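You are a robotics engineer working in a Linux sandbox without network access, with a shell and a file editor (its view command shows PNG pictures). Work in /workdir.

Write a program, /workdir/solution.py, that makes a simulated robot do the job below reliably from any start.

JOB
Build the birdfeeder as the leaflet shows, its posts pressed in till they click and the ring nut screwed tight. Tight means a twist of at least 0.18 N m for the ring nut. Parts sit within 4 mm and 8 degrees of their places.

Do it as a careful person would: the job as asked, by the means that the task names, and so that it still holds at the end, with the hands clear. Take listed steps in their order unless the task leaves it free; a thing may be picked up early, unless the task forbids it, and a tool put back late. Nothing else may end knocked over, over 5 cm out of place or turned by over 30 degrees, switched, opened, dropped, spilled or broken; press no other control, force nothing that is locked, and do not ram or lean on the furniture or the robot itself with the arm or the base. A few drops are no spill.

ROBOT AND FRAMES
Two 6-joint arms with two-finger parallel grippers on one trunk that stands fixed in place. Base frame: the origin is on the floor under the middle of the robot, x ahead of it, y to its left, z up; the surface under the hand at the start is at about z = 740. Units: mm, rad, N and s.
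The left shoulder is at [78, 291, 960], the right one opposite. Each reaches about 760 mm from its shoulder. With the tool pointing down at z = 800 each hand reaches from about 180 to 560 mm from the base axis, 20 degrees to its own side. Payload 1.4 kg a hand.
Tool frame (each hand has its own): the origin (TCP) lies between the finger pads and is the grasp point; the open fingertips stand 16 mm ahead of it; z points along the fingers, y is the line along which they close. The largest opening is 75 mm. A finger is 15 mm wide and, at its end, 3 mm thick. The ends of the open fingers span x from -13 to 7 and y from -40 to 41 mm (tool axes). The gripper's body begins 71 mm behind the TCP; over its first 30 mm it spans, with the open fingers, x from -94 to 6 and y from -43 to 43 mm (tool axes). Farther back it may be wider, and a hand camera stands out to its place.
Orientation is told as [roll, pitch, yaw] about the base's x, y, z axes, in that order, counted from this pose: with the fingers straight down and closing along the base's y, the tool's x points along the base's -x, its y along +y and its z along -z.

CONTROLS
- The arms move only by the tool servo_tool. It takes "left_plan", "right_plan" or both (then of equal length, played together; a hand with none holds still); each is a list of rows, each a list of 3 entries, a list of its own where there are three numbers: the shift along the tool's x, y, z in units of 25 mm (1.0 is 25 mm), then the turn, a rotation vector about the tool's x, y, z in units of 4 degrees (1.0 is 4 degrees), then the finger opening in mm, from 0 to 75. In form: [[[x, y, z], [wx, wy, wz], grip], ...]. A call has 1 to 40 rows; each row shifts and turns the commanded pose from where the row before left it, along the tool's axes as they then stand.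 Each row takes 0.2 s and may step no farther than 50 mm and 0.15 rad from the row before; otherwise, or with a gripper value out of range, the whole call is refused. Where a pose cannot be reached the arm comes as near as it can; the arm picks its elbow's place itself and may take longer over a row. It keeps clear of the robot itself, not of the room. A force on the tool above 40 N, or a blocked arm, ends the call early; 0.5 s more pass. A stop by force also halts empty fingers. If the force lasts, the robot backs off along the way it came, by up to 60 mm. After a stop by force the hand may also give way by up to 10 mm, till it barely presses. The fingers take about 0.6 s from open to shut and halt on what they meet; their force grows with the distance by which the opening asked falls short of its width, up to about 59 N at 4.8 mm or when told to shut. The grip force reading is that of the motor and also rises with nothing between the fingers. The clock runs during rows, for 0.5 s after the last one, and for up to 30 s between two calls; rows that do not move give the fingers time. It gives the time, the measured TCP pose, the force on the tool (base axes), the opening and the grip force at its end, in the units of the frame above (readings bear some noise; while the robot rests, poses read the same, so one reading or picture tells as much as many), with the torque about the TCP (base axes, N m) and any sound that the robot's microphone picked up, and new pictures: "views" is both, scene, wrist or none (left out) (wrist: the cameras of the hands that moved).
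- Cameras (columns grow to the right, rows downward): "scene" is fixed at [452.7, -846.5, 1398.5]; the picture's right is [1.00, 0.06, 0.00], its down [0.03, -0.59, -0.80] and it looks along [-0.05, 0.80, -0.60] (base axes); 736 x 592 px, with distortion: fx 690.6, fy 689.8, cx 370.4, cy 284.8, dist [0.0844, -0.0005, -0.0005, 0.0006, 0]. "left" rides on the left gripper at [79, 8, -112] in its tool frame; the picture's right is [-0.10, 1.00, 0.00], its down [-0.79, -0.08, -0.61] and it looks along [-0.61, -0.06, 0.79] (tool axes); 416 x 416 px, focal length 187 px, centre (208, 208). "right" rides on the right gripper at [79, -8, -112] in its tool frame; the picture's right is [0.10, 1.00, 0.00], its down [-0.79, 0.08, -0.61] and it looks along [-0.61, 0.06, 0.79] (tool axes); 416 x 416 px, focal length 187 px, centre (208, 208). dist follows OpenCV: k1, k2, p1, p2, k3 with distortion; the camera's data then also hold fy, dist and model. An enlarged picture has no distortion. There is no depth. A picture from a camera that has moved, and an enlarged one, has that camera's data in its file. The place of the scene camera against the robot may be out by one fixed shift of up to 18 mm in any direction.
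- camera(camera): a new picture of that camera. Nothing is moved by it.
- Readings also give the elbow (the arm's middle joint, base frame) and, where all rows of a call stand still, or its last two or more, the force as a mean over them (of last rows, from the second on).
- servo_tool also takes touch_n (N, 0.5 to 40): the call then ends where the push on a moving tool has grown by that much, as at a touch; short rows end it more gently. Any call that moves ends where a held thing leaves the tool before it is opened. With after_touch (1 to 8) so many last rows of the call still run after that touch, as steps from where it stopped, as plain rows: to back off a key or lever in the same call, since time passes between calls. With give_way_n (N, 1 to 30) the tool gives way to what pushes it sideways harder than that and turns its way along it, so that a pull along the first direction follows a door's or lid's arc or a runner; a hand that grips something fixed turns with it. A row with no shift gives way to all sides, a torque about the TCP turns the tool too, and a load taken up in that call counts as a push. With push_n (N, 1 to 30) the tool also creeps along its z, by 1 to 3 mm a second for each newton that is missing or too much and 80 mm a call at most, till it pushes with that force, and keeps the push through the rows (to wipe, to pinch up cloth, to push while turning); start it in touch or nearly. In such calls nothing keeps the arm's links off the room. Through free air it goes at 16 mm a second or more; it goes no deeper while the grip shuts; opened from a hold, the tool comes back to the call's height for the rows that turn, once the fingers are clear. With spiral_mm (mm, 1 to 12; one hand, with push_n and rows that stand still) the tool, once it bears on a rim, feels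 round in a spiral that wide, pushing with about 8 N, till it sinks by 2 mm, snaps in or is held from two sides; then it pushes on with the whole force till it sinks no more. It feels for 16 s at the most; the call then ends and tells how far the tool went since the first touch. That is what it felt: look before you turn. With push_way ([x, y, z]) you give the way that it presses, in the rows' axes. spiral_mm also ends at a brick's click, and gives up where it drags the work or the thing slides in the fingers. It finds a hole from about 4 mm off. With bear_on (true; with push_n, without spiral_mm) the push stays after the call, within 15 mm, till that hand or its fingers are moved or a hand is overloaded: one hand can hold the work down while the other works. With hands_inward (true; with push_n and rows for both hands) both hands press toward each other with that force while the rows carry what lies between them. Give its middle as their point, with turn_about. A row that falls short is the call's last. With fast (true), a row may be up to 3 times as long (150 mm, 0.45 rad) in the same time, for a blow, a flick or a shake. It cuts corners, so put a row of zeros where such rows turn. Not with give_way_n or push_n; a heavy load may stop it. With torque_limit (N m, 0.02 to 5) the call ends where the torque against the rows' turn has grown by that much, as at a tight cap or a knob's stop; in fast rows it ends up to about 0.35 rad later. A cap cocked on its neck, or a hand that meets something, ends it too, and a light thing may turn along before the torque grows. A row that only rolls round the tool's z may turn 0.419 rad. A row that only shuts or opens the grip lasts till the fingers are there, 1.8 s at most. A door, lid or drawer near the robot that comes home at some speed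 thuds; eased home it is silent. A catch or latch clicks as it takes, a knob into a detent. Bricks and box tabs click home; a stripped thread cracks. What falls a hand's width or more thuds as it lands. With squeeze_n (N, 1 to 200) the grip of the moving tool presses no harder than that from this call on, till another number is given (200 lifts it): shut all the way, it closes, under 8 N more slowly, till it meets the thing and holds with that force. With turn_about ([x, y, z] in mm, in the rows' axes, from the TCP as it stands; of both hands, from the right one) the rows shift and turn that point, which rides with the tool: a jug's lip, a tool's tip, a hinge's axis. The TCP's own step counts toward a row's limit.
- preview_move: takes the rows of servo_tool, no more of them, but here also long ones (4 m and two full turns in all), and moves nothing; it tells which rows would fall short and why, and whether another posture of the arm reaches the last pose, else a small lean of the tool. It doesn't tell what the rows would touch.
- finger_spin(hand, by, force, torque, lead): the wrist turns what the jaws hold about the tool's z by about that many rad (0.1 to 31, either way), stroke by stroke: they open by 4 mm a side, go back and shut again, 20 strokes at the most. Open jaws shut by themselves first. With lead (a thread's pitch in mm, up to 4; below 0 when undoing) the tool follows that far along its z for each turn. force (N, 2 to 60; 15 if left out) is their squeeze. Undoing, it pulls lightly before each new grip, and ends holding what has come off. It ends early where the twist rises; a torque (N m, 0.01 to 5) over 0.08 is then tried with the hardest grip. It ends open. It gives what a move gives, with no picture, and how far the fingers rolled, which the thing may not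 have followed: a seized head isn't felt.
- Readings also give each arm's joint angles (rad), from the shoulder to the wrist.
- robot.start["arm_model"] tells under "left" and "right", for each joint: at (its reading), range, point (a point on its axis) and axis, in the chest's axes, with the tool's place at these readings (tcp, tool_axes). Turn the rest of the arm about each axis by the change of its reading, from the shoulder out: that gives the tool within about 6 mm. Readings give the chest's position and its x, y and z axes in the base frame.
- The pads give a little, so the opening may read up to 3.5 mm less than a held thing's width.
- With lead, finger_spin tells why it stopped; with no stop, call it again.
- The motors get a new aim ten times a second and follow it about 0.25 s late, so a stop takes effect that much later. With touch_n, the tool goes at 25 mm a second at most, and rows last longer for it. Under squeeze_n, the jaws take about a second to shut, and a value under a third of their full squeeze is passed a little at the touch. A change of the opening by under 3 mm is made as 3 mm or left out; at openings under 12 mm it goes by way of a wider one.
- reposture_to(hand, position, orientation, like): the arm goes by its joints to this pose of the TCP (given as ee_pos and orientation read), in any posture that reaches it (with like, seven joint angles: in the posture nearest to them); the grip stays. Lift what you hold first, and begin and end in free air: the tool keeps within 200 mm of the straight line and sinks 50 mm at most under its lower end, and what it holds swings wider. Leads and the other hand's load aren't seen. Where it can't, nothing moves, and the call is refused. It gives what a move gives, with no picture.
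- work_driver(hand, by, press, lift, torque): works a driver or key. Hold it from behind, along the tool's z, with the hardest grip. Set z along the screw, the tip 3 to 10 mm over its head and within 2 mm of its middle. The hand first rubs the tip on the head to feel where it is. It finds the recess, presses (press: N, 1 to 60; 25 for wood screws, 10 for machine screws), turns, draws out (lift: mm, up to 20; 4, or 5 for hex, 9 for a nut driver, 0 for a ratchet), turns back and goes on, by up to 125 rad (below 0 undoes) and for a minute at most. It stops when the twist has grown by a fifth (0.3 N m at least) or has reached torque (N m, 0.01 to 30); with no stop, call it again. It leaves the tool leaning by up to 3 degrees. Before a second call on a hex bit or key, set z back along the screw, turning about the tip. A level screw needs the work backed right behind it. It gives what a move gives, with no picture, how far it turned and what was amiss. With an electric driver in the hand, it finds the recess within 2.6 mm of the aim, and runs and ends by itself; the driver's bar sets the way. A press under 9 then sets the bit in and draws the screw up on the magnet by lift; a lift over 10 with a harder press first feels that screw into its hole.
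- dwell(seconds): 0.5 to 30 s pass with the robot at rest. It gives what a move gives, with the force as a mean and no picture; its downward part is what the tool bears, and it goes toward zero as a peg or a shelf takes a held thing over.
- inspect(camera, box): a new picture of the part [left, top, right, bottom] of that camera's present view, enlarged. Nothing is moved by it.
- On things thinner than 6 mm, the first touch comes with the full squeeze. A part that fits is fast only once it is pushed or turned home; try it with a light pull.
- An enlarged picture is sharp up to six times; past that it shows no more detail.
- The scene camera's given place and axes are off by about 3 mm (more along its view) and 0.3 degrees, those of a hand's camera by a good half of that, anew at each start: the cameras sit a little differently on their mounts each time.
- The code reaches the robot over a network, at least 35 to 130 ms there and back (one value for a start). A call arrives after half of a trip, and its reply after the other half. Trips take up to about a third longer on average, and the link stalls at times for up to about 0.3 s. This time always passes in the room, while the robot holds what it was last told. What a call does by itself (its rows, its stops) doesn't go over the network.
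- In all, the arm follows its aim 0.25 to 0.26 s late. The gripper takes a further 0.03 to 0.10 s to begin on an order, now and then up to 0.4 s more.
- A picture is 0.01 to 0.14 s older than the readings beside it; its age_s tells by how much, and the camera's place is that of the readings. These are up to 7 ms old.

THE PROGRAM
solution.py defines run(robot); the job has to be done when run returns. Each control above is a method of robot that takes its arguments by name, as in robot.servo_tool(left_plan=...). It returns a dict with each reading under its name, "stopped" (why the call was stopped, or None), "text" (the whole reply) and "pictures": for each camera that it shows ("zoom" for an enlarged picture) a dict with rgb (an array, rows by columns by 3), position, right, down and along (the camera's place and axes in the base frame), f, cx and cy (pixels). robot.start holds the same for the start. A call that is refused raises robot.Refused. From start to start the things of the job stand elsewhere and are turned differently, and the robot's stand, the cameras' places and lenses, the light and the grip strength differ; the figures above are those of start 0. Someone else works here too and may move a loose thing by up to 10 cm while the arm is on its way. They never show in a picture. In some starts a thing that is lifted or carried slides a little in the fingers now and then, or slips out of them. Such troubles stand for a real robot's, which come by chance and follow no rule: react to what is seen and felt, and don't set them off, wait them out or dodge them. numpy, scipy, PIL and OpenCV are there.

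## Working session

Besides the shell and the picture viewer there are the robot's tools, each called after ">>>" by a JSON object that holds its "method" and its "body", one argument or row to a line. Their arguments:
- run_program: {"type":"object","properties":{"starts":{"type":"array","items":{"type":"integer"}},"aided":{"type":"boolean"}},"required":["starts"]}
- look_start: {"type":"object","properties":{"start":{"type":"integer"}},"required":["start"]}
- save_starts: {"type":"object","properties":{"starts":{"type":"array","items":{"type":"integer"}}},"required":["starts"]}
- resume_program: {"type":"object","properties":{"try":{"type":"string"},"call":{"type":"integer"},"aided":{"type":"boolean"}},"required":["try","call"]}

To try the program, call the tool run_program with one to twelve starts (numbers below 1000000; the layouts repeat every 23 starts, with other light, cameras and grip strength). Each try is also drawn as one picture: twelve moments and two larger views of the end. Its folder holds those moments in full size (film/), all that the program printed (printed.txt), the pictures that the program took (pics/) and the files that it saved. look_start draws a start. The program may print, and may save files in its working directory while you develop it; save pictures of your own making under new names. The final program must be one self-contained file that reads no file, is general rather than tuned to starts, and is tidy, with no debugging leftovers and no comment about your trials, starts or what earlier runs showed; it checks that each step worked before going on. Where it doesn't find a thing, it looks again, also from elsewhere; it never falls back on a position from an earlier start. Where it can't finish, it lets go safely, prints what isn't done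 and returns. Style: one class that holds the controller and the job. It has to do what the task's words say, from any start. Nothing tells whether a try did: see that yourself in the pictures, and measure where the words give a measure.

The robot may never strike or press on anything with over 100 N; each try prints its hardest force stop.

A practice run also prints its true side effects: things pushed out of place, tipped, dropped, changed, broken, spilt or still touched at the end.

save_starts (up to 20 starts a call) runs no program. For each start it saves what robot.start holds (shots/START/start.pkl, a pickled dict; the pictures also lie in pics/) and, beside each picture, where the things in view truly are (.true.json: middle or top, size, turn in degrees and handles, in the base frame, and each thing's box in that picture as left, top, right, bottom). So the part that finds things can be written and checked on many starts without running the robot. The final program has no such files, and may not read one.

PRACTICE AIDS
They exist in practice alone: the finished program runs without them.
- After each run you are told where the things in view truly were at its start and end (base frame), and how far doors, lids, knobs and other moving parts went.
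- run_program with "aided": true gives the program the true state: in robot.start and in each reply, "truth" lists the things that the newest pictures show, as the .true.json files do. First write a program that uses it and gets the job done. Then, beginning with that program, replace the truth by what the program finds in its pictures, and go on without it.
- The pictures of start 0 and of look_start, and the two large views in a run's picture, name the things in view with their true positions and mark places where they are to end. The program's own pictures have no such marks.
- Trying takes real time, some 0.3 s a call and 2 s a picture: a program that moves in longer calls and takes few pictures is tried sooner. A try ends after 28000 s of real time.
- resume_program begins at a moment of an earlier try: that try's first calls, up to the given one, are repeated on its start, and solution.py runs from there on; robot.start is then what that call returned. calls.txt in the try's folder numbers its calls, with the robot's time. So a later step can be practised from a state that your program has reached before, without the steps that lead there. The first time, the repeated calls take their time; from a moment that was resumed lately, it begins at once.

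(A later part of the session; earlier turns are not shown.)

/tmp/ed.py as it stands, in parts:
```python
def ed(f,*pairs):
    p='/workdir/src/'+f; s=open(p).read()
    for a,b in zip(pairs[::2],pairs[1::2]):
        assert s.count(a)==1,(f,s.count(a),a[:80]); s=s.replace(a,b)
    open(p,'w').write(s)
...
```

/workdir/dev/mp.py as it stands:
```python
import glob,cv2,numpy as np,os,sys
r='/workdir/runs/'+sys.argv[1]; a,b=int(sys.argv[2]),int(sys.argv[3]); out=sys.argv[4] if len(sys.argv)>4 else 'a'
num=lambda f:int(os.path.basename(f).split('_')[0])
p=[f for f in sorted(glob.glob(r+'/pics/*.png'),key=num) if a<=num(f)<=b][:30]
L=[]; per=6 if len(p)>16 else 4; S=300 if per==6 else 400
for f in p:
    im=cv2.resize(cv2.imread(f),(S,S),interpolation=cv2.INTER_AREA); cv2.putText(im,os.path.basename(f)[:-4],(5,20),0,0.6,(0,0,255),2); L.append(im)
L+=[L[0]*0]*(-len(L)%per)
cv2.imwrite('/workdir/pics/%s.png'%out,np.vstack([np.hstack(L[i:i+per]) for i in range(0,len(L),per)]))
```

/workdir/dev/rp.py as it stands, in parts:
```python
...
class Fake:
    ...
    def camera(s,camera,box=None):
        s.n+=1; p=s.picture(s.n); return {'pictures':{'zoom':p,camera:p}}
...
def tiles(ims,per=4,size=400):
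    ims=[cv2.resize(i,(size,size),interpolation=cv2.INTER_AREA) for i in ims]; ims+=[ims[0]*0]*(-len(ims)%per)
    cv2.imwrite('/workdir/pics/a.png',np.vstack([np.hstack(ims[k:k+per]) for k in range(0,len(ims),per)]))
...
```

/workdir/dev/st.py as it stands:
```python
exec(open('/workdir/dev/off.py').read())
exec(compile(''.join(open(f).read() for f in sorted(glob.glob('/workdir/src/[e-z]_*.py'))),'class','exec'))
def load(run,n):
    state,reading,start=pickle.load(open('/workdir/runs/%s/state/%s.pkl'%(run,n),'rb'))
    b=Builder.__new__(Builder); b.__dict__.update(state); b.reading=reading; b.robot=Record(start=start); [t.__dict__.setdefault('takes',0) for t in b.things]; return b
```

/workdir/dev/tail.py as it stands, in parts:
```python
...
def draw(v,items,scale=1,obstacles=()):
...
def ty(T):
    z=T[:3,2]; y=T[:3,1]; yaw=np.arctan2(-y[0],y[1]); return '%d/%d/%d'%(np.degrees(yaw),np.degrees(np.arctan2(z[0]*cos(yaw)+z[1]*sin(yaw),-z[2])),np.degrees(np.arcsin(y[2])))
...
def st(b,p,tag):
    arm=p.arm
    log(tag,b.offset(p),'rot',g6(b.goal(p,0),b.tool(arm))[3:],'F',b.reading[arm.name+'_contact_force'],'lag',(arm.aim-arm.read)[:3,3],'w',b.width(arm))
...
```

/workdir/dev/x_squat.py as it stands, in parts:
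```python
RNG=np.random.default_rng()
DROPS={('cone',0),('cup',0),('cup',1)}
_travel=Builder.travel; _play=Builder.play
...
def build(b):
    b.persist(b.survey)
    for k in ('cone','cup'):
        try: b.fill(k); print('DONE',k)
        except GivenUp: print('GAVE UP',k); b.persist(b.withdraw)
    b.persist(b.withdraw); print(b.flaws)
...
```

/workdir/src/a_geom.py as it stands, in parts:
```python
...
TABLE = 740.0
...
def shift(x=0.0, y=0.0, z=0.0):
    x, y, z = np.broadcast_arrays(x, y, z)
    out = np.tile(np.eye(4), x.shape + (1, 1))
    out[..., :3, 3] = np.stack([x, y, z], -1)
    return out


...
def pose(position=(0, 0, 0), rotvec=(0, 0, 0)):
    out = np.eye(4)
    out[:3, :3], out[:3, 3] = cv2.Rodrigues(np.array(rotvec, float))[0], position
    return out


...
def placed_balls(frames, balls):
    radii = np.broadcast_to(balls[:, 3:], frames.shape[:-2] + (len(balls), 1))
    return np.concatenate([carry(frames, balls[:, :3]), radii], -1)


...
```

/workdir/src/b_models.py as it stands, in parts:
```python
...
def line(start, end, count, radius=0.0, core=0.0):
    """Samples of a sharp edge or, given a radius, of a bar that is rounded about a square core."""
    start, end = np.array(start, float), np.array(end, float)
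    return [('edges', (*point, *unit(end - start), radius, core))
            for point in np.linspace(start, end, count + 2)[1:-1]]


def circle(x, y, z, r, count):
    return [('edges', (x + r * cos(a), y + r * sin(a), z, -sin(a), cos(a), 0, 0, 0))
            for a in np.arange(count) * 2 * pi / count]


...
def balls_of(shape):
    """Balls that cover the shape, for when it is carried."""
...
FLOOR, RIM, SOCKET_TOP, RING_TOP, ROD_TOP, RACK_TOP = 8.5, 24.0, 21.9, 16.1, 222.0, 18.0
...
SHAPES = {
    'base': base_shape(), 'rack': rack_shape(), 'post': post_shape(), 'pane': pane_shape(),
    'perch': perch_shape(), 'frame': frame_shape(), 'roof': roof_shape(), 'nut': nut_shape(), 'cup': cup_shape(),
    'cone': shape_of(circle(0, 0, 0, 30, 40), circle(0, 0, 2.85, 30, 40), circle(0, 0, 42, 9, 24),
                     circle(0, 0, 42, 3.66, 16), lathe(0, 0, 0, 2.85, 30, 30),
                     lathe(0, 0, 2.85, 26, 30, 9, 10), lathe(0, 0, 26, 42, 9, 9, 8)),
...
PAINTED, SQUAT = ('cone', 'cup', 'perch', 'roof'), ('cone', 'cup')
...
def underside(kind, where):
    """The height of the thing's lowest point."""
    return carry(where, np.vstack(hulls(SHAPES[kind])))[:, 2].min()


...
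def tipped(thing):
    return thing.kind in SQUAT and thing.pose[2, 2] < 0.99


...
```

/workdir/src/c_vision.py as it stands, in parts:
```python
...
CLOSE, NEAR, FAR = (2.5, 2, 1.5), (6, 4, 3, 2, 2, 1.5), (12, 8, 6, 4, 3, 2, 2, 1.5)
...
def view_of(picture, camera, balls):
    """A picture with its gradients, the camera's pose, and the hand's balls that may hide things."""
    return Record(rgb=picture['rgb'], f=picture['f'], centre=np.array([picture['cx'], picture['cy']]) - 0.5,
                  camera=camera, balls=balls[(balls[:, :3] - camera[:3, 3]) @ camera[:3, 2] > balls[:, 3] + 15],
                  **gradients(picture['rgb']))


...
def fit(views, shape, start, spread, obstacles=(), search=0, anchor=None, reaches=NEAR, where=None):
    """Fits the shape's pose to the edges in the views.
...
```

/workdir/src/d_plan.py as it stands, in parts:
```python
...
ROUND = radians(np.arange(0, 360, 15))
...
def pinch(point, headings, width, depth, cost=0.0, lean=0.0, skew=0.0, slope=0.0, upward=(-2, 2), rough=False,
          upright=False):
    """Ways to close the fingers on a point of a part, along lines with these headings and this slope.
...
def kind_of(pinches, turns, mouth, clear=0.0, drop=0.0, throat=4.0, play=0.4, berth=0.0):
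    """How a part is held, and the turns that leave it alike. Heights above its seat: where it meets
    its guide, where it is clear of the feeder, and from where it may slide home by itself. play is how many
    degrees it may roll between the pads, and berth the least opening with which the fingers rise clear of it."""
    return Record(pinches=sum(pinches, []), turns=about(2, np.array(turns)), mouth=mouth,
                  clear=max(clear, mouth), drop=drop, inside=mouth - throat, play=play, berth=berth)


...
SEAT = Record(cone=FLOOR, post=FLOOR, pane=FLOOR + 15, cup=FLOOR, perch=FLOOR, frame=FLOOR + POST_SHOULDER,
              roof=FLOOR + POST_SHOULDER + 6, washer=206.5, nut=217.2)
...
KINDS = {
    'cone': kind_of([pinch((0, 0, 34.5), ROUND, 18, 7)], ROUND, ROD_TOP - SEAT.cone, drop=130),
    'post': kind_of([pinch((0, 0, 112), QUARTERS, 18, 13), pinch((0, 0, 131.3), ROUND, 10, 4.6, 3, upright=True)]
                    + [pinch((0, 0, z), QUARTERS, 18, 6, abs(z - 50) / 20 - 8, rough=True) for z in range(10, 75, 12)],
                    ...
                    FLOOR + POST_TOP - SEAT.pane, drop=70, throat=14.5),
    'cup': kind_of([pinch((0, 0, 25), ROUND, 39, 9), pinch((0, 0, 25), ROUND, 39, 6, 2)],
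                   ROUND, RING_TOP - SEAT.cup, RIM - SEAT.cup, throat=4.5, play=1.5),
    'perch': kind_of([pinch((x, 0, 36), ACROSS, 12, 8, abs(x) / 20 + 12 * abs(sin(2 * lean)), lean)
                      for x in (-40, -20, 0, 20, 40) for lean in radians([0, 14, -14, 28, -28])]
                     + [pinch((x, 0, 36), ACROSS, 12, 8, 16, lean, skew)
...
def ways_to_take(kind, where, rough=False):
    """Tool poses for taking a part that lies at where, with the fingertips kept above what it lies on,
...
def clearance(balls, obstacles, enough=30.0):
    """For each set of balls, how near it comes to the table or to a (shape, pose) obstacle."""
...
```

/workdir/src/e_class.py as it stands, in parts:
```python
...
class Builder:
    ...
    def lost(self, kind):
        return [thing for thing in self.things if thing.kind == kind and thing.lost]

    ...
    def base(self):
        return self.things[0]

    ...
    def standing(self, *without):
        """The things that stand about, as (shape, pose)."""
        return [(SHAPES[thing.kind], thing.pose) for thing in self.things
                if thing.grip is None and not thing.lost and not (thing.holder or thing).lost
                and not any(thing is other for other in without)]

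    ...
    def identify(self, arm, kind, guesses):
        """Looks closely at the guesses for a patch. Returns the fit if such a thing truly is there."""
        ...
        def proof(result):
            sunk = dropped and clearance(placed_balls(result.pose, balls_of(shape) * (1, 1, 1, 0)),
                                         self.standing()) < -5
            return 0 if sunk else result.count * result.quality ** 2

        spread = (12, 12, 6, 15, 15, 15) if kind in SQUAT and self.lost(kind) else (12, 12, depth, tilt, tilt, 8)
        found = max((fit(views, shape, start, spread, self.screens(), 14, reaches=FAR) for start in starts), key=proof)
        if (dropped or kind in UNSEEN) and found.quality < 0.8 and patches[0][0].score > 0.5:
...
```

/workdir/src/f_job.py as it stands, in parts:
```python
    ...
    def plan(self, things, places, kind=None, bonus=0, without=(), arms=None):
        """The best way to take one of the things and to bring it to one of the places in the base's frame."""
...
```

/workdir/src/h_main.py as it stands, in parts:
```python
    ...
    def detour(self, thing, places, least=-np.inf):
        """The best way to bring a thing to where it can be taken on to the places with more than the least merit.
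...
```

```bash
cd /workdir && python3 - <<'E'
exec(open('/workdir/dev/ed.py').read())
ed('d_plan.py','''    'cone': kind_of([pinch((0, 0, 34.5), ROUND, 18, 7)], ROUND, ROD_TOP - SEAT.cone, drop=130),
''','''    'cone': kind_of([pinch((0, 0, 34.5), ROUND, 18, 7), pinch((0, 0, 1.5), ROUND, 60, 6, 4, rough=True)],
                    ROUND, ROD_TOP - SEAT.cone, drop=130),
''','''    'cup': kind_of([pinch((0, 0, 25), ROUND, 39, 9), pinch((0, 0, 25), ROUND, 39, 6, 2)],
''','''    'cup': kind_of([pinch((0, 0, 25), ROUND, 39, 9), pinch((0, 0, 25), ROUND, 39, 6, 2)]
                   + [pinch((0, 0, 13.5), [0], 27, depth, 4, slope=1e3 * k, rough=True)
                      for k in SIGNS for depth in (1, 6)],
''')
E
for s in 3 7; do echo "=== $s"; awk '/DROP cup/{p=1} p' runs/075_start$s/log.txt | grep "DROP\|identify c\(one\|up\) \(OK\)\|TROUBLE\|fit measure\|CHECKPOINT placed\|held\| plan [lr]" | cut -c1-170 | awk '{k=$4 $5 $6; if(k==last) c++; else c=0; last=k; if(c<2) print}' | head -44; done
cat > /tmp/g4.py <<'E'
exec(open('/workdir/dev/st.py').read())
exec('def ty'+open('/workdir/dev/tail.py').read().split('def ty')[1].split('def g6')[0])
for run,n,k in (('075_start5',158,'cone'),('075_start13',154,'cone'),('075_start5',234,'cup'),('075_start13',194,'cup')):
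    b=load(run,n); c=[t for t in b.things if t.kind==k and tipped(t)][0]; c.lost=False
    places=np.vstack(b.places(k)); print(run,k,c.pose[:3,2].round(2),len(ways_to_take(k,c.pose,True).picks))
    for p in (b.plan([c],places,k),b.detour(c,places)): print('  ',p.thing and (p.arm.name,round(p.value,1),p.width,ty(c.pose@p.pick),ty(b.base.pose@p.place@p.grip)))
E
python3 /tmp/g4.py
```

```text
=== 3
[232 427s 396w] DROP cup 0.71 [486.99 106.35 878.34] [-0.94  0.14  0.32] base [437.09   1.12]
[239 433s 401w] TROUBLE dropped [('jelly cup', [609.0, -74.0, 753.0], 0), ('jelly cup', [468.0, 111.0, 782.0], 83)]
[244 439s 428w]   identify cup OK s0.90/0.84 q0.73 61 [481.8 108.9 778.5  65.1 -74.4 -79.5]
[244 439s 428w]   plan right v-2.1 [481.8  108.93] 169/-35/0 -> [-79. -79.] 15/53/0 rel 0.0 grip [-0.48 10.37 31.06]
[244 439s 428w]   plan right v1.0 [481.8  108.93] 169/-35/0 -> [ 79. -79.] 45/53/0 rel 0.0 grip [-0.34  7.42 29.31]
[247 469s 447w]   fit measure cup q0.49 33 [-1.61 -1.18  3.71  0.44  2.9   1.34]
[249 469s 448w] TROUBLE the cup was not where it had been [('jelly cup', [609.0, -74.0, 753.0], 0), ('jelly cup', [468.0, 111.0, 782.0], 83)]
[252 484s 457w]   plan right v-4.2 [481.8  108.93] 169/-35/0 -> [-79. -79.] 15/53/0 rel 0.0 grip [-0.48 10.37 31.06]
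[252 484s 458w]   plan right v-0.1 [481.8  108.93] 169/-35/0 -> [ 79. -79.] 45/53/0 rel 0.0 grip [-0.34  7.42 29.31]
[255 498s 469w]   fit measure cup q0.75 51 [-0.64 -2.25  1.5   0.84  4.84  0.93]
[258 501s 474w]   fit measure cup q0.75 49 [-0.95  0.84  0.09  0.02  0.05  0.12]
[262 507s 478w]   held 38.0 [ 1.23  0.   -0.53 -0.    0.    0.  ]
[284 541s 535w] CHECKPOINT placed cup
[284 541s 535w]   plan left v5.2 [606.72 -75.71] -47/45/0 -> [ 79. -79.] -47/45/0 rel 0.0 grip [-2.71  2.74 32.25]
[287 552s 542w]   fit measure cup q0.83 68 [ 1.72 -0.39 -0.62 -0.25  0.12  0.  ]
[290 554s 544w]   fit measure cup q0.81 62 [ 1.25  1.04 -0.81 -0.02 -0.11  0.  ]
[294 559s 547w]   held 37.7 [ 1.05  0.   -0.45 -0.    0.    0.  ]
[297 568s 556w] DROP cup 0.97 [341.43  61.81 849.64] [0.78 0.62 0.07] base [438.67   2.47]
[353 679s 663w]   identify cup OK s0.69/0.73 q0.63 37 [452.3  72.4 769.6  86.2 103.3  54.8]
[355 679s 670w] TROUBLE the cup did not stay in its place [('jelly cup', [464.0, 79.0, 766.0], 84), ('jelly cup', [521.0, 79.0, 761.0], 0)]
[359 695s 673w] TROUBLE the cup cannot be brought to its place [('jelly cup', [464.0, 79.0, 766.0], 84), ('jelly cup', [521.0, 79.0, 761.0], 0)]
[364 699s 713w]   identify cup OK s0.75/0.77 q0.70 51 [452.9  70.5 769.6  37.9  95.1 104.6]
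[364 699s 713w]   plan left v16.6 [452.9   70.53] 45/11/0 -> [ 145.47 -245.09] 45/11/0 rel 0.0 grip [-0.23 11.19 24.72]
[364 699s 713w]   plan right v14.5 [452.9   70.53] 45/35/0 -> [ 185.1 -110.3] 75/35/0 rel 0.0 grip [-0.23 11.57 21.23]
[366 732s 730w]   fit measure cup q0.77 49 [-0.17 -2.67 -4.74 -1.11  0.75  0.15]
[369 735s 733w]   fit measure cup q0.75 48 [ 1.15  1.71 -0.42  0.41 -0.43  0.37]
[377 745s 744w]   held 38.2 [-1.26 -0.    0.76  0.   -0.   -0.  ]
[386 757s 755w] CHECKPOINT placed cup
[386 757s 755w]   plan left v8.0 [300.54 250.43] 45/-24/0 -> [ 79. -79.] -45/59/0 rel 0.0 grip [-0.17  7.65 29.16]
[388 760s 758w]   fit measure cup q0.73 53 [ 2.7  -4.84  5.64 -0.34 -0.82 11.71]
[390 760s 760w] TROUBLE the cup lies otherwise than it had seemed [('jelly cup', [313.0, 256.0, 758.0], 84), ('jelly cup', [521.0, 79.0, 761.0], 0)]
[392 766s 763w]   plan left v8.2 [303.24 245.59] 56/-24/0 -> [ 79. -79.] -44/58/0 rel 0.0 grip [-0.29  7.63 29.19]
[394 772s 769w]   fit measure cup q0.76 62 [ 0.05  0.29  2.19  0.72 -0.47  0.06]
[397 775s 772w]   fit measure cup q0.73 59 [ 1.52 -1.41 -0.39  0.34 -0.23  0.09]
[405 786s 781w] TROUBLE the cup was not gripped well [('jelly cup', [293.0, 233.0, 758.0], 84), ('jelly cup', [521.0, 79.0, 761.0], 0)]
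[411 798s 819w]   identify cup OK s0.85/0.93 q0.82 63 [299.6 243.5 755.1  79.2 -32.5 -33.5]
[411 798s 819w]   plan left v23.0 [299.63 243.46] 47/-11/0 -> [ 128.23 -264.29] 47/-11/0 rel 0.0 grip [ 0.22  8.05 23.93]
[411 798s 820w]   plan right v17.8 [299.63 243.46] 47/24/0 -> [ 179.7  -135.59] 77/24/0 rel 0.0 grip [ 0.24  8.17 28.18]
[413 826s 836w]   fit measure cup q0.84 65 [ 1.5  -0.74 -0.02 -0.35  0.33  0.04]
[416 828s 837w]   fit measure cup q0.81 62 [ 0.04 -0.27 -0.03 -0.07  0.05 -0.13]
[421 834s 841w]   held 38.0 [-0.26  0.   -1.22  0.   -0.   -0.  ]
[430 844s 850w] CHECKPOINT placed cup
[430 844s 850w]   plan left v8.2 [319.17 269.84] -132/-24/0 -> [ 79. -79.] -48/59/0 rel 0.0 grip [ 0.23  7.64 29.17]
[432 851s 856w]   fit measure cup q0.71 58 [-1.29 -4.04 -0.09 -1.31  1.28  0.72]
=== 7
[214 381s 358w] DROP cup 0.49 [289.46 133.38 834.09] [0.71 0.67 0.2 ] base [348.62  25.73]
[236 418s 397w]   identify cup OK s0.85/0.87 q0.89 51 [355.2 299.6 765.7  38.4  95.  103.7]
[238 418s 399w] TROUBLE the cup did not stay in its place [('jelly cup', [569.0, -94.0, 753.0], 0), ('jelly cup', [364.0, 301.0, 758.0], 84)]
[240 423s 401w]   plan right v6.7 [563.19 -96.78] 12/24/0 -> [-79. -79.] 147/23/0 rel 0.0 grip [-3.26 -0.83 36.47]
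[240 423s 401w]   plan right v7.5 [563.19 -96.78] -17/35/0 -> [ 79. -79.] 132/34/0 rel 0.0 grip [-3.16  0.88 33.12]
[243 433s 407w]   fit measure cup q0.84 76 [ 3.8   3.7   0.62 -0.34 -0.27 -0.01]
[246 435s 409w]   fit measure cup q0.83 75 [-0.49  0.74  0.62 -0.06  0.15 -0.01]
[251 440s 413w]   held 36.5 [-0.58  0.   -0.17  0.    0.    0.  ]
[273 470s 457w] CHECKPOINT placed cup
[273 470s 457w]   plan left v5.1 [355.22 299.62] 44/-24/0 -> [ 79. -79.] -61/58/0 rel 0.0 grip [-0.26 10.54 30.54]
[276 482s 464w]   fit measure cup q0.80 65 [ 1.76 -3.8  -0.11 -0.23  0.22  0.13]
[279 483s 469w]   fit measure cup q0.79 62 [ 0.06 -1.45 -0.77  0.28 -0.27 -0.17]
[283 489s 473w]   held 35.2 [-0.82  0.   -0.27  0.    0.   -0.  ]
[284 489s 474w]    reply {'stopped': 'stopped in row 4 (left hand): the held thing left the tool; the commanded pose is now the measured one'} []
[286 491s 476w] TROUBLE the cup did not come up with the hand [('jelly cup', [273.0, 104.0, 761.0], 0), ('jelly cup', [358.0, 302.0, 758.0], 84)]
[293 502s 508w]   identify cup OK s0.82/0.90 q0.82 68 [361.1 319.  767.3  84.5  16.3  16.1]
[293 502s 508w]   plan left v5.8 [361.06 319.04] -69/-35/0 -> [ 79. -79.] -61/50/0 rel 0.0 grip [-0.17 10.09 31.53]
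[295 523s 520w]   fit measure cup q0.80 51 [-2.26 -2.93 -2.19 -0.2   1.48 -0.52]
[298 526s 525w]   fit measure cup q0.75 50 [ 0.07  0.12 -0.96 -0.05 -0.02 -0.11]
[304 534s 531w] TROUBLE the cup was not gripped well [('jelly cup', [273.0, 104.0, 761.0], 0), ('jelly cup', [373.0, 314.0, 761.0], 77)]
[311 544s 564w]   identify cup OK s0.73/0.82 q0.69 40 [377.  330.4 771.1  82.   18.8  16.9]
[311 544s 564w]   plan left v4.0 [377.01 330.35] -66/-34/0 -> [ 79. -79.] -60/48/0 rel 0.0 grip [-0.47  9.85 31.87]
[313 568s 578w]   fit measure cup q0.75 51 [ 0.36 -6.12 -5.47 -0.02  0.02 -0.65]
[316 571s 581w]   fit measure cup q0.75 52 [-0.41 -1.08 -2.62  0.14 -0.39 -0.08]
[320 576s 585w]   held 36.5 [-0.13  0.   -1.53 -0.    0.   -0.  ]
[323 581s 590w] DROP cup 0.23 [352.16 245.78 853.93] [ 0.27 -0.95  0.15] base [348.16  24.28]
[330 587s 595w] TROUBLE dropped [('jelly cup', [273.0, 104.0, 761.0], 0), ('jelly cup', [365.0, 188.0, 758.0], 84)]
[335 593s 632w]   identify cup OK s0.78/0.86 q0.81 44 [362.7 206.7 768.3  83.1  19.9  26.3]
[335 593s 632w]   plan right v0.4 [362.73 206.69] -60/-35/0 -> [ 79. -79.] 114/49/0 rel 0.0 grip [ 0.51  9.93 31.75]
[338 626s 651w]   fit measure cup q0.67 45 [-4.18 -2.94 -2.19  0.29  0.2   0.44]
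[341 629s 655w]   fit measure cup q0.73 49 [ 1.16 -1.19 -1.43  0.05  0.02 -0.09]
[349 640s 664w] TROUBLE the cup was not gripped well [('jelly cup', [273.0, 104.0, 761.0], 0), ('jelly cup', [362.0, 193.0, 758.0], 84)]
[356 656s 695w]   identify cup OK s0.85/0.87 q0.79 53 [357.9 206.4 755.5  83.1  20.4  33.8]
[356 656s 696w]   plan left v22.0 [357.94 206.43] -54/45/0 -> [-443.75   32.94] -54/45/0 rel 0.0 grip [ 0.88  7.58 21.95]
[358 672s 706w]   fit measure cup q0.73 52 [-1.16 -1.04 -0.01  0.39  0.22 -0.61]
[361 675s 710w]   fit measure cup q0.79 56 [-0.38 -0.72  0.39  0.35  0.22 -0.24]
[365 681s 715w]   held 37.8 [-1.11  0.    0.07 -0.    0.   -0.  ]
[374 693s 725w] CHECKPOINT placed cup
[374 693s 725w]   plan left v5.0 [402.37 466.07] -54/-35/0 -> [ 79. -79.] -69/48/0 rel 0.0 grip [ 1.29  9.8  31.84]
[376 698s 729w]   fit measure cup q0.84 57 [-0.23 -1.13 -1.7   0.43  0.32 -0.16]
[379 700s 730w]   fit measure cup q0.85 58 [ 0.19 -0.56  0.36  0.03  0.02 -0.01]
[383 704s 733w]   held 37.8 [ 0.4  -0.   -0.75  0.    0.    0.  ]
[405 729s 766w] CHECKPOINT placed cup
075_start5 cone [ 0.52  0.73 -0.45] 48
   None
   ('left', np.float64(14.3), np.float64(60.0), '54/-11/0', '84/-11/0')
075_start13 cone [-0.76 -0.17 -0.62] 72
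   None
   ('left', np.float64(9.8), np.float64(60.0), '10/0/0', '70/0/0')
075_start5 cup [-0.84  0.54 -0.03] 96
   None
   None
075_start13 cup [ 0.03 -0.53  0.85] 96
   None
   None
```

```bash
cd /workdir && cat > /tmp/g5.py <<'E'
exec(open('/workdir/dev/rp.py').read())
exec('def draw'+open('/workdir/dev/tail.py').read().split('def draw')[1].split('def g6')[0])
ims=[]
for run,ns in (('075_start7',(236,293,311,335,356)),('075_start3',(364,411)),('075_start5',(234,))):
  for n in ns:
    d=pickle.load(open('/workdir/runs/%s/v/%04d_id_cup_0.pkl'%(run,n),'rb'))
    v=view_of(dict(rgb=cv2.imdecode(d['png'],1),f=d['f'],cx=d['centre'][0]+.5,cy=d['centre'][1]+.5),d['camera'],d['balls']); v.centre=d['centre']
    T=d['pose']; eye=v.camera[:3,3]; out=[]
    for dz in (0,-4,-8,-12):
        S=shift(*(eye-T[:3,3])*dz/(eye[2]-T[2,3]))@T
        r=fit([v],SHAPES['cup'],S,(5,5,0.5,15,15,15),[],6,reaches=FAR); out.append((round(underside('cup',r.pose)-TABLE),round(r.quality,2),int(r.count)))
    print(run,n,out); ims.append(draw(v,[(SHAPES['cup'],T)]))
tiles(ims,4,360)
E
python3 /tmp/g5.py | sed 's/np.float64//g'
```

```text
075_start7 236 [(8, (0.89), 50), (4, (0.62), 36), (0, (0.78), 46), (-4, (0.32), 20)]
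075_start7 293 [(9, (0.69), 57), (5, (0.73), 59), (1, (0.79), 65), (-3, (0.81), 66)]
075_start7 311 [(14, (0.4), 24), (10, (0.4), 23), (6, (0.47), 27), (1, (0.65), 41)]
075_start7 335 [(11, (0.57), 31), (7, (0.61), 33), (3, (0.73), 41), (-1, (0.72), 39)]
075_start7 356 [(-2, (0.72), 48), (-6, (0.65), 43), (-10, (0.54), 36), (-13, (0.51), 35)]
075_start3 364 [(12, (0.42), 34), (8, (0.64), 52), (3, (0.34), 27), (0, (0.48), 39)]
075_start3 411 [(-2, (0.81), 61), (-6, (0.83), 64), (-10, (0.38), 29), (-14, (0.55), 42)]
075_start5 234 [(11, (0.52), 44), (8, (0.84), 76), (3, (0.56), 47), (-1, (0.54), 45)]
```

View /workdir/pics/a.png

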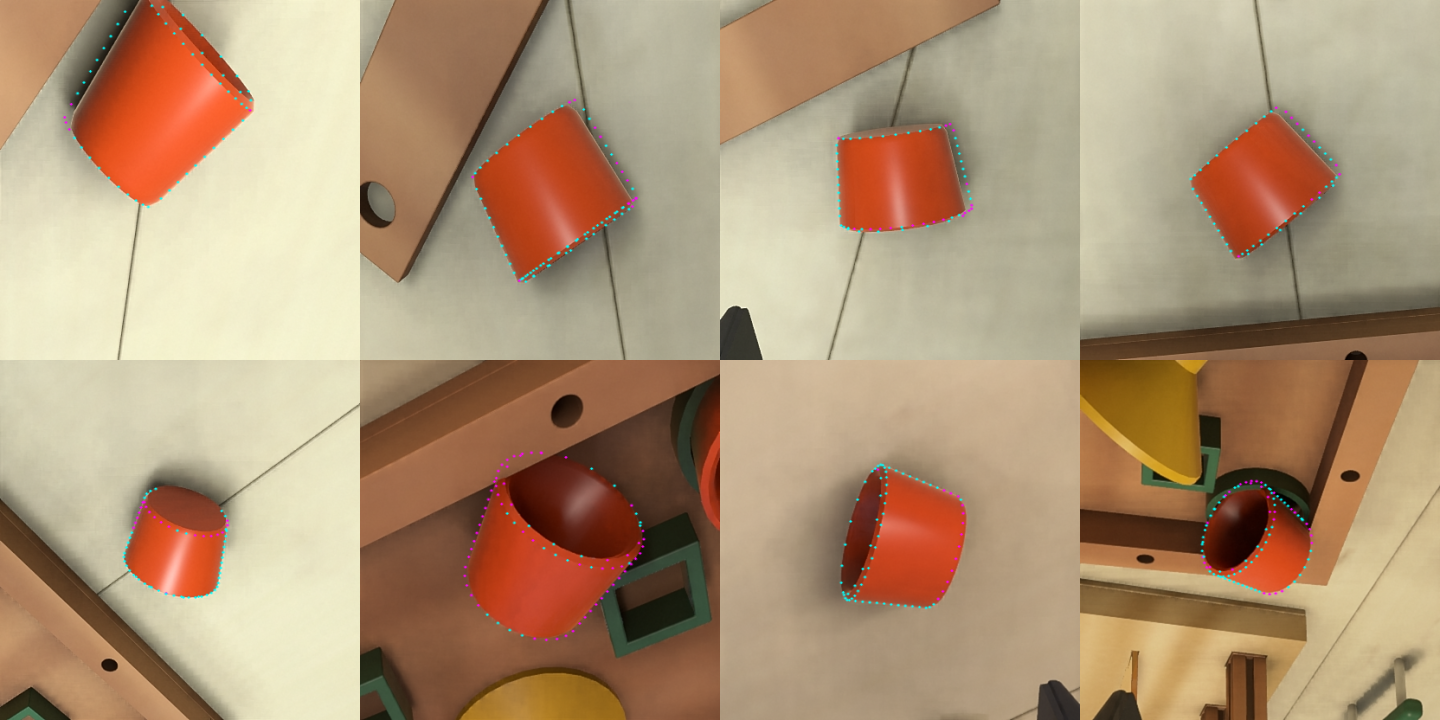

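```bash
cd /workdir && python3 - <<'E'
exec(open('/workdir/dev/ed.py').read())
ed('d_plan.py','''    'cup': kind_of([pinch((0, 0, 25), ROUND, 39, 9), pinch((0, 0, 25), ROUND, 39, 6, 2)]
                   + [pinch((0, 0, 13.5), [0], 27, depth, 4, slope=1e3 * k, rough=True)
                      for k in SIGNS for depth in (1, 6)],
''','''    'cup': kind_of([pinch((0, 0, 25), ROUND, 39, 9), pinch((0, 0, 25), ROUND, 39, 6, 2)],
''')
ed('e_class.py','''            sunk = dropped and clearance(placed_balls(result.pose, balls_of(shape) * (1, 1, 1, 0)),
                                         self.standing()) < -5
            return 0 if sunk else result.count * result.quality ** 2

        spread = (12, 12, 6, 15, 15, 15) if kind in SQUAT and self.lost(kind) else (12, 12, depth, tilt, tilt, 8)
''','''            balls = placed_balls(result.pose, balls_of(shape)) if dropped else None
            sunk = dropped and clearance(balls * (1, 1, 1, 0), self.standing()) < -5
            afloat = dropped and clearance(balls, self.standing()) > 3
            return result.count * result.quality ** 2 * (0 if sunk else 0.5 if afloat else 1)

        spread = (12, 12, 3, 15, 15, 15) if kind in SQUAT and self.lost(kind) else (12, 12, depth, tilt, tilt, 8)
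''')
s=open('dev/x_squat.py').read()
open('dev/x_cone.py','w').write(s.replace("DROPS={('cone',0),('cup',0),('cup',1)}","DROPS=set()").replace("for k in ('cone','cup'):","for k in ('cone',):"))
E
cat > /tmp/g6.py <<'E'
exec(open('/workdir/dev/rp.py').read())
for run,ns in (('075_start7',((236,236),(284,293),(302,311),(328,335),(347,356))),('075_start3',((237,244),(357,364),(403,411))),('075_start19',((159,166),)),('075_start13',((187,194),))):
  for s,n in ns:
    k='cone' if '19' in run else 'cup'
    d=pickle.load(open('/workdir/runs/%s/v/%04d_id_%s_0.pkl'%(run,n,k),'rb'))
    v=view_of(dict(rgb=cv2.imdecode(d['png'],1),f=d['f'],cx=d['centre'][0]+.5,cy=d['centre'][1]+.5),d['camera'],d['balls']); v.centre=d['centre']
    b=load(run,s); t=b.task.thing; t.lost=True; t.grip=None; t.holder=None; arm=b.arms[0]; b.look_at=lambda *a:v
    f=b.identify(arm,k,[Record(pose=d['pose'])])
    print(run,n,'before',round(underside(k,d['pose'])-TABLE),'now',f and (round(underside(k,f.pose)-TABLE),round(f.quality,2),round(f.pose[2,2],2)))
E
python3 /tmp/g6.py | sed 's/np.float64//g'; ./build.sh cone; echo '075_start*' > dev/hint.txt
```

```text
075_start7 236 before 8 now (13, (0.81), (0.1))
075_start7 293 before 9 now (0, (0.82), (0.07))
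075_start7 311 before 14 now (15, (0.69), (0.11))
075_start7 335 before 11 now (14, (0.77), (0.12))
075_start7 356 before -1 now (0, (0.8), (0.1))
075_start3 244 before 19 now (21, (0.7), (0.03))
075_start3 364 before 12 now (1, (0.57), (0.11))
075_start3 411 before -2 now (0, (0.8), (0.1))
075_start19 166 before 20 now None
075_start13 194 before 0 now (0, (0.71), (0.86))
2564 solution.py
```

>>> {"method": "resume_program", "body": {
  "try": "075_start5",
  "call": 158,
  "aided": true
}}

```text
start 5: the program ran to its end; ended at 633 s after 171 calls; force stops 0; side effects: birds cone on the floor; picture: runs/076_start5/film.png
truly, at the start (base frame, mm): birdfeeder base middle [430.0, 62.0, 851.0], turned 95.0 degrees; seed cone middle [621.0, 207.0, 761.0], turned -121.0 degrees; amber pane middle [480.0, -178.0, 798.0], turned -91.0 degrees; bird perch middle [607.0, 53.0, 761.0], turned 102.0 degrees; amber pane middle [478.0, -302.0, 798.0], turned -91.0 degrees; bird perch middle [629.0, -185.0, 761.0], turned -95.0 degrees; amber pane middle [428.0, -178.0, 798.0], turned -91.0 degrees; bird perch middle [331.0, -108.0, 761.0], turned 28.0 degrees; amber pane middle [426.0, -302.0, 798.0], turned -91.0 degrees; bird perch middle [398.0, -402.0, 761.0], turned -5.0 degrees; jelly cup middle [643.0, -36.0, 753.0], turned -176.0 degrees; jelly cup middle [463.0, 251.0, 753.0], turned 58.0 degrees; top frame middle [395.0, 468.0, 746.0], turned -90.0 degrees; birdfeeder roof middle [685.0, 387.0, 773.0], turned 56.0 degrees; roof washer middle [269.0, 102.0, 742.0], turned 79.0 degrees; corner post middle [538.0, -136.0, 812.0], turned -91.0 degrees
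truly, at the end (base frame, mm): birdfeeder base middle [427.0, 59.0, 851.0], turned 95.0 degrees; seed cone middle [241.0, 580.0, 17.0], turned 59.0 degrees; amber pane middle [480.0, -178.0, 798.0], turned -91.0 degrees; bird perch middle [607.0, 53.0, 761.0], turned 102.0 degrees; amber pane middle [478.0, -302.0, 798.0], turned -91.0 degrees; bird perch middle [629.0, -185.0, 761.0], turned -95.0 degrees; amber pane middle [428.0, -178.0, 798.0], turned -91.0 degrees; bird perch middle [331.0, -108.0, 761.0], turned 28.0 degrees; amber pane middle [426.0, -302.0, 798.0], turned -91.0 degrees; bird perch middle [398.0, -402.0, 761.0], turned -5.0 degrees; jelly cup middle [643.0, -36.0, 753.0], turned -176.0 degrees; jelly cup middle [463.0, 251.0, 753.0], turned 58.0 degrees; top frame middle [395.0, 468.0, 746.0], turned -90.0 degrees; birdfeeder roof middle [685.0, 387.0, 773.0], turned 56.0 degrees; roof washer middle [269.0, 102.0, 742.0], turned 79.0 degrees; corner post middle [538.0, -136.0, 812.0], turned -91.0 degrees
Setback: the cone did not come up with the hand.
Setback: the cone cannot be found.
GAVE UP cone
[]
```

>>> {"method": "resume_program", "body": {
  "try": "075_start13",
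  "call": 154,
  "aided": true
}}

```text
start 13: the program ran to its end; ended at 391 s after 69 calls; force stops 0; side effects: none; picture: runs/077_start13/film.png
truly, at the start (base frame, mm): birdfeeder base middle [417.0, 86.0, 851.0], turned -84.0 degrees; seed cone middle [273.0, 298.0, 761.0], turned -72.0 degrees; amber pane middle [423.0, -183.0, 798.0], turned -90.0 degrees; bird perch middle [365.0, -76.0, 761.0], turned 10.0 degrees; amber pane middle [423.0, -307.0, 798.0], turned -90.0 degrees; bird perch middle [239.0, -257.0, 764.0], turned 142.0 degrees; amber pane middle [371.0, -183.0, 798.0], turned -90.0 degrees; bird perch middle [224.0, -126.0, 761.0], turned -60.0 degrees; amber pane middle [371.0, -307.0, 798.0], turned -90.0 degrees; bird perch middle [466.0, -447.0, 761.0], turned 150.0 degrees; jelly cup middle [432.0, 280.0, 753.0], turned -6.0 degrees; jelly cup middle [209.0, 58.0, 753.0], turned 47.0 degrees; top frame middle [296.0, 458.0, 746.0], turned 173.0 degrees; birdfeeder roof middle [565.0, 435.0, 773.0], turned 148.0 degrees; roof washer middle [205.0, 180.0, 742.0], turned 38.0 degrees; corner post middle [480.0, -140.0, 812.0], turned -90.0 degrees
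truly, at the end (base frame, mm): birdfeeder base middle [416.0, 85.0, 851.0], turned -84.0 degrees; seed cone middle [416.0, 84.0, 769.0], turned -158.0 degrees; amber pane middle [423.0, -183.0, 798.0], turned -90.0 degrees; bird perch middle [365.0, -76.0, 761.0], turned 10.0 degrees; amber pane middle [423.0, -307.0, 798.0], turned -90.0 degrees; bird perch middle [239.0, -257.0, 764.0], turned 142.0 degrees; amber pane middle [371.0, -183.0, 798.0], turned -90.0 degrees; bird perch middle [224.0, -126.0, 761.0], turned -60.0 degrees; amber pane middle [371.0, -307.0, 798.0], turned -90.0 degrees; bird perch middle [466.0, -447.0, 761.0], turned 150.0 degrees; jelly cup middle [432.0, 280.0, 753.0], turned -6.0 degrees; jelly cup middle [209.0, 58.0, 753.0], turned 47.0 degrees; top frame middle [296.0, 458.0, 746.0], turned 173.0 degrees; birdfeeder roof middle [565.0, 435.0, 773.0], turned 148.0 degrees; roof washer middle [205.0, 180.0, 742.0], turned 38.0 degrees; corner post middle [480.0, -140.0, 812.0], turned -90.0 degrees
Setback: the cone lies otherwise than it had seemed.
DONE cone
[]
```

```bash
cd /workdir && python3 - <<'E'
exec(open('/workdir/dev/ed.py').read())
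ed('e_class.py','''            balls = placed_balls(result.pose, balls_of(shape)) if dropped else None
            sunk = dropped and clearance(balls * (1, 1, 1, 0), self.standing()) < -5
            afloat = dropped and clearance(balls, self.standing()) > 3
            return result.count * result.quality ** 2 * (0 if sunk else 0.5 if afloat else 1)

        spread = (12, 12, 3, 15, 15, 15)''','''            sunk = dropped and clearance(placed_balls(result.pose, balls_of(shape) * (1, 1, 1, 0)),
                                         self.standing()) < -5
            return 0 if sunk else result.count * result.quality ** 2

        spread = (12, 12, 6, 15, 15, 15)''')
E
head -24 runs/076_start5/log.txt | cut -c1-200; grep "held\|plan \|TROUB\|fit meas" runs/077_start13/log.txt | cut -c1-170;  python3 dev/mp.py 076_start5 1 12
```

```text
[158 312s 173w] resumed 075_start5 158 310.9 [array([0.1, 0. , 0.1]), array([ 0. , -0.2,  0. ])]
[158 312s 173w] install cone
[158 312s 173w] search ['base', 'rack', 'cone'] 
[159 314s 175w] scan left ['cone']
[161 314s 193w]   identify cone no s0.57/0.55 q0.80 59 [455.5  56.9 767.6  48.8 131.8  85.6]
[162 334s 204w] scan left ['cone']
[164 334s 207w]   identify cone no s0.29/0.34 q0.32 34 [472.8  97.  764.5  49.2 -18.  -51.5]
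[166 344s 212w] scan right ['cone']
[169 352s 217w] scan left ['cone']
[172 358s 221w] scan right ['cone']
[174 358s 235w]   identify cone no s0.67/0.63 q0.54 29 [446.6  49.7 785.4   4.1 142.9  78.2]
[176 378s 244w] scan left ['cone']
[178 381s 246w] scan left ['cone']
[180 381s 249w]   identify cone no s0.26/0.23 q0.68 52 [456.5  56.4 768.4  34.9 133.3  81.1]
[181 386s 252w] scan left ['cone']
[183 386s 255w]   identify cone OK s0.54/0.56 q0.80 69 [454.3  58.7 768.4  42.9 131.7  85. ]
[183 386s 255w] plan   cone
[183 386s 255w]   no plan
[183 386s 255w] plan  
[183 386s 255w]   plan left v9.3 [454.32  58.7 ] 54/-11/0 -> [243.49  -9.  ] 114/-11/0 rel 0.0 grip [ 0.29 10.9  -0.88]
[183 386s 255w] plan  
[183 386s 255w]   no plan
[183 386s 255w] take 
[183 386s 255w] grasp 
[157 279s 169w] plan   cone
[157 279s 169w] plan  
[157 279s 169w] plan  
[157 279s 169w]   plan right v3.6 [359.62 157.56] 21/24/0 -> [ 587.66 -100.93] 51/24/0 rel 0.0 grip [ 0.82 10.99 -3.13]
[160 291s 176w]   fit measure cone q0.99 75 [ 3.33  0.17 -1.83 -0.28  0.9  -0.24]
[163 293s 178w]   fit measure cone q0.92 70 [ 0.46  0.39 -0.26 -0.14  0.22 -0.03]
[167 297s 181w]   held 58.9 [-2.01 -0.   -2.27  0.   -0.    0.  ]
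[177 315s 197w] plan   cone
[177 315s 197w]   plan right v-4.2 [ 371.94 -508.91] -138/-34/0 -> [0. 0.] 4/94/0 rel 123.61764705882354 grip [ 0.21 10.7  32.53]
[179 322s 202w]   fit measure cone q0.94 99 [-0.65  3.89 -6.74 -8.62  7.82  1.31]
[181 322s 203w] TROUBLE the cone lies otherwise than it had seemed [('seed cone', [364.0, -518.0, 757.0], 117)]
[183 326s 206w] plan   cone
[183 326s 206w]   plan right v3.5 [ 371.29 -505.02] -136/-35/0 -> [0. 0.] 3/82/1 rel 54.94117647058823 grip [ 0.39 10.88 34.73]
[186 332s 210w]   fit measure cone q0.95 101 [ 0.15  0.79 -0.31 -0.03 -0.01  0.07]
[189 334s 211w]   fit measure cone q0.96 102 [ 0.03 -0.29 -0.23 -0.    0.   -0.  ]
[194 339s 214w]   held 17.1 [-0.03  0.   -0.41 -0.   -0.   -0.  ]Traceback (most recent call last):
  File "/workdir/dev/mp.py", line 8, in <module>
    L+=[L[0]*0]*(-len(L)%per)
        ~^^^
IndexError: list index out of range
```

```bash
cd /workdir && sed -n 25,36p runs/076_start5/log.txt | cut -c1-220; python3 - <<'E'
import pickle,sys
exec(open('/workdir/dev/st.py').read())
for m in pickle.load(open('/workdir/runs/076_start5/moves.pkl','rb')):
    if 183<m['n']<200: r=m['r']; print(m['n'],r['left_ee_pos'],r['left_width'],r['left_finger_force'],r['left_contact_force'],r.get('heard'))
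E
```

```text
[185 394s 259w]   fit measure cone q0.92 55 [-0.01  3.27  6.11 -2.27  1.27 -0.8 ]
[188 395s 261w]   fit measure cone q0.84 49 [ 1.47  2.03  0.73 -0.    0.1   0.22]
[192 400s 264w]   held 58.5 [-0.74 -0.   -0.66  0.    0.    0.  ]
[194 401s 268w]    reply {'left hand out of reach, approached as far as the arm can': 'row 9 (row 9: joint 4 at its end (1 is at the shoulder); short by 7.0 mm and 0.0 rad)'} []
[194 403s 268w] take RAISED the cone did not come up with the hand
[194 403s 268w] install RAISED the cone did not come up with the hand
[194 403s 268w] CHECKPOINT trouble
[196 403s 269w] TROUBLE the cone did not come up with the hand [('seed cone', [449.0, 86.0, 940.0], 116)]
[196 403s 269w] install cone
[196 403s 269w] find_base right
[198 407s 274w]   fit find_base base q0.84 682 [-2.06 -0.42 -0.82  0.02  0.1   0.4 ]
[198 407s 274w]   -> None
184 [453.8, 54.5, 840.0] 71.8 0.1 [0.4, 0.5, 1.2] None
186 [455.8, 59.8, 837.3] 71.8 0.1 [3.0, -1.8, 0.9] None
187 [454.1, 60.5, 829.7] 71.8 0.1 [0.6, -0.8, 1.8] None
189 [456.9, 60.0, 795.5] 71.8 0.0 [-1.3, 0.1, 1.8] None
190 [455.4, 61.8, 788.0] 71.8 0.1 [1.5, -0.2, 0.7] None
191 [455.7, 60.9, 787.6] 58.5 52.1 [-0.3, -0.1, 1.0] None
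192 [455.7, 60.9, 787.6] 58.5 51.8 [0.4, -0.9, 1.6] None
193 [454.4, 61.4, 802.7] 58.5 51.4 [0.4, -0.8, -1.7] None
194 [436.8, 71.7, 962.4] 58.5 51.8 [-1.9, 1.9, -2.7] None
197 [436.6, 71.9, 962.9] 58.5 52.1 [0.5, 0.5, -1.2] None
199 [246.6, 462.2, 829.1] 58.5 52.3 [2.7, 0.3, -1.0] None
```

```bash
cd /workdir && sed -n 37,62p runs/076_start5/log.txt | cut -c1-200; python3 - <<'E'
import pickle,sys
exec(open('/workdir/dev/st.py').read())
for m in pickle.load(open('/workdir/runs/076_start5/moves.pkl','rb')):
    if 198<m['n']<212: r=m['r']; print(m['n'],r['left_ee_pos'],r['left_width'],r['left_finger_force'],r['left_contact_force'],r.get('heard'))
E
```

```text
[198 407s 274w] redirect   cone
[198 407s 274w]   -> False
[198 407s 274w] redirect  
[198 407s 274w]   -> True
[198 407s 274w] set_down 
[200 414s 280w]     glide<reach [-3.72  5.44 15.78] rot [-0.81  0.65  0.15] F [-0.8, -0.5, 1.7] lag [ 4.99  4.08 -1.76] w 58.5
[201 414s 281w]     step<set_down [0.36 1.22 5.74] rot [-0.33  0.27  0.3 ] F [-0.9, -1.9, 0.8] lag [ 6.04  3.72 -1.5 ] w 58.5
[202 415s 282w]     step<set_down [ 0.75 -0.25 -0.08] rot [ 0.23 -0.15 -0.04] F [-1.0, -1.4, 1.9] lag [ 5.83  2.92 -1.39] w 58.5
[202 415s 282w] let_go 
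[205 417s 285w]    reply {'heard': 'thud'} []
[205 419s 285w]   -> None
[205 419s 285w]   -> None
[205 419s 285w] CHECKPOINT placed cone
[205 419s 285w] install cone
[205 419s 285w] search ['base', 'rack', 'cone'] 
[205 419s 285w] plan   cone
[205 419s 285w]   plan left v5.5 [252.15 471.91] -65/-35/0 -> [0. 0.] -86/82/0 rel 54.94117647058823 grip [ 0.22 10.88 34.74]
[205 419s 285w] take 
[206 423s 287w] grasp 
[208 425s 290w]   fit measure cone q0.04 4 [ 4.33 -9.33  0.14  0.88  0.31  0.25]
[208 425s 290w] refind cone left
[208 425s 290w] scan left ['cone']
[209 425s 291w] search ['cone'] 
[210 429s 292w] scan left ['cone']
[212 432s 295w] scan left ['cone']
[214 434s 296w] scan left ['cone']
199 [246.6, 462.2, 829.1] 58.5 52.3 [2.7, 0.3, -1.0] None
200 [246.1, 462.1, 794.0] 58.5 52.3 [-0.8, -0.5, 1.7] None
201 [249.8, 466.5, 784.0] 58.5 52.3 [-0.9, -1.9, 0.8] None
202 [251.1, 466.9, 778.2] 58.5 52.0 [-1.0, -1.4, 1.9] None
203 [251.0, 467.2, 778.4] 66.9 0.0 [0.3, -0.2, 0.1] None
204 [251.0, 467.2, 778.4] 66.9 0.0 [-0.6, 0.1, -0.5] None
205 [245.3, 463.8, 828.8] 66.9 0.1 [-0.2, 0.3, -1.5] thud
206 [245.6, 463.9, 829.0] 66.9 0.0 [1.1, 0.3, -1.0] None
207 [259.3, 432.4, 834.0] 29.6 0.0 [-1.2, 0.4, 1.0] None
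210 [264.2, 494.5, 887.8] 74.9 0.0 [-0.3, -0.6, -0.8] None
```

View /workdir/runs/076_start5/film.png

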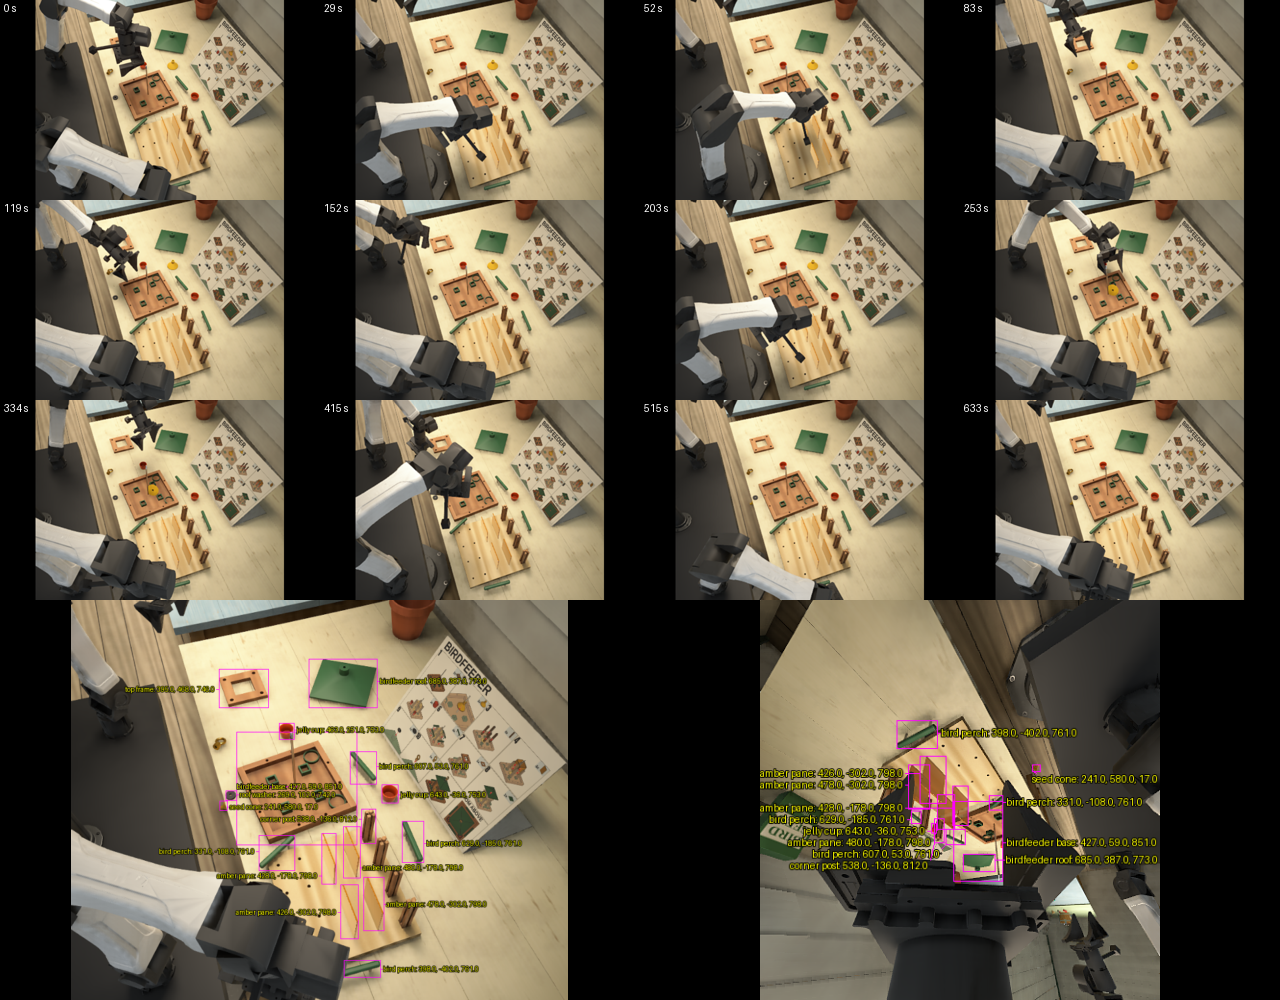

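```bash
cd /workdir && ls shots | tr '\n' ' '; cat > /tmp/g7.py <<'E'
import numpy as np,cv2,pickle,glob,json
ims=[]
for s in range(23):
    fs=glob.glob('/workdir/shots/%d/start.pkl'%s)
    if not fs: continue
    p=pickle.load(open(fs[0],'rb'))['pictures']['scene']
    X,Y=np.meshgrid(np.arange(100,900,4.),np.arange(900,-700,-4.))
    d=np.stack([X,Y,X*0+740],-1)-p['position']; u,v,w=(d@np.array(p[k]) for k in('right','down','along')); u,v=u/w,v/w
    k=1+p['dist'][0]*(u*u+v*v)
    im=cv2.remap(np.array(p['rgb'])[...,::-1],np.float32(u*k*p['f']+p['cx']),np.float32(v*k*p['f']+p['cy']),1).copy()
    tr=json.load(open(glob.glob('/workdir/shots/%d/pics/*scene*.true.json'%s)[0]))
    tr=tr if isinstance(tr,list) else tr.get('things',tr)
    r=[t for t in tr if 'holder' in t['name']]
    for x in range(260,561,50):
        for y in range(-520,521,65): cv2.circle(im,(int((x-100)/4),int((900-y)/4)),1,(255,0,0),-1)
    if r:
        c=r[0].get('centre') or r[0].get('middle'); x=int((c[0]-130-100)/4); cv2.line(im,(x,0),(x,400),(0,0,255),1)
    cv2.putText(im,str(s),(2,14),0,0.5,(0,255,255),1); ims.append(im)
ims+=[ims[0]*0]*(-len(ims)%8)
cv2.imwrite('/workdir/pics/a.png',np.vstack([np.hstack(ims[k:k+8]) for k in range(0,len(ims),8)]))
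E
python3 /tmp/g7.py
```

```text
0 1 10 11 2 23 24 25 26 27 28 29 3 30 31 32 33 34 4 46 47 48 49 5 50 51 52 53 6 7 8 9 
```

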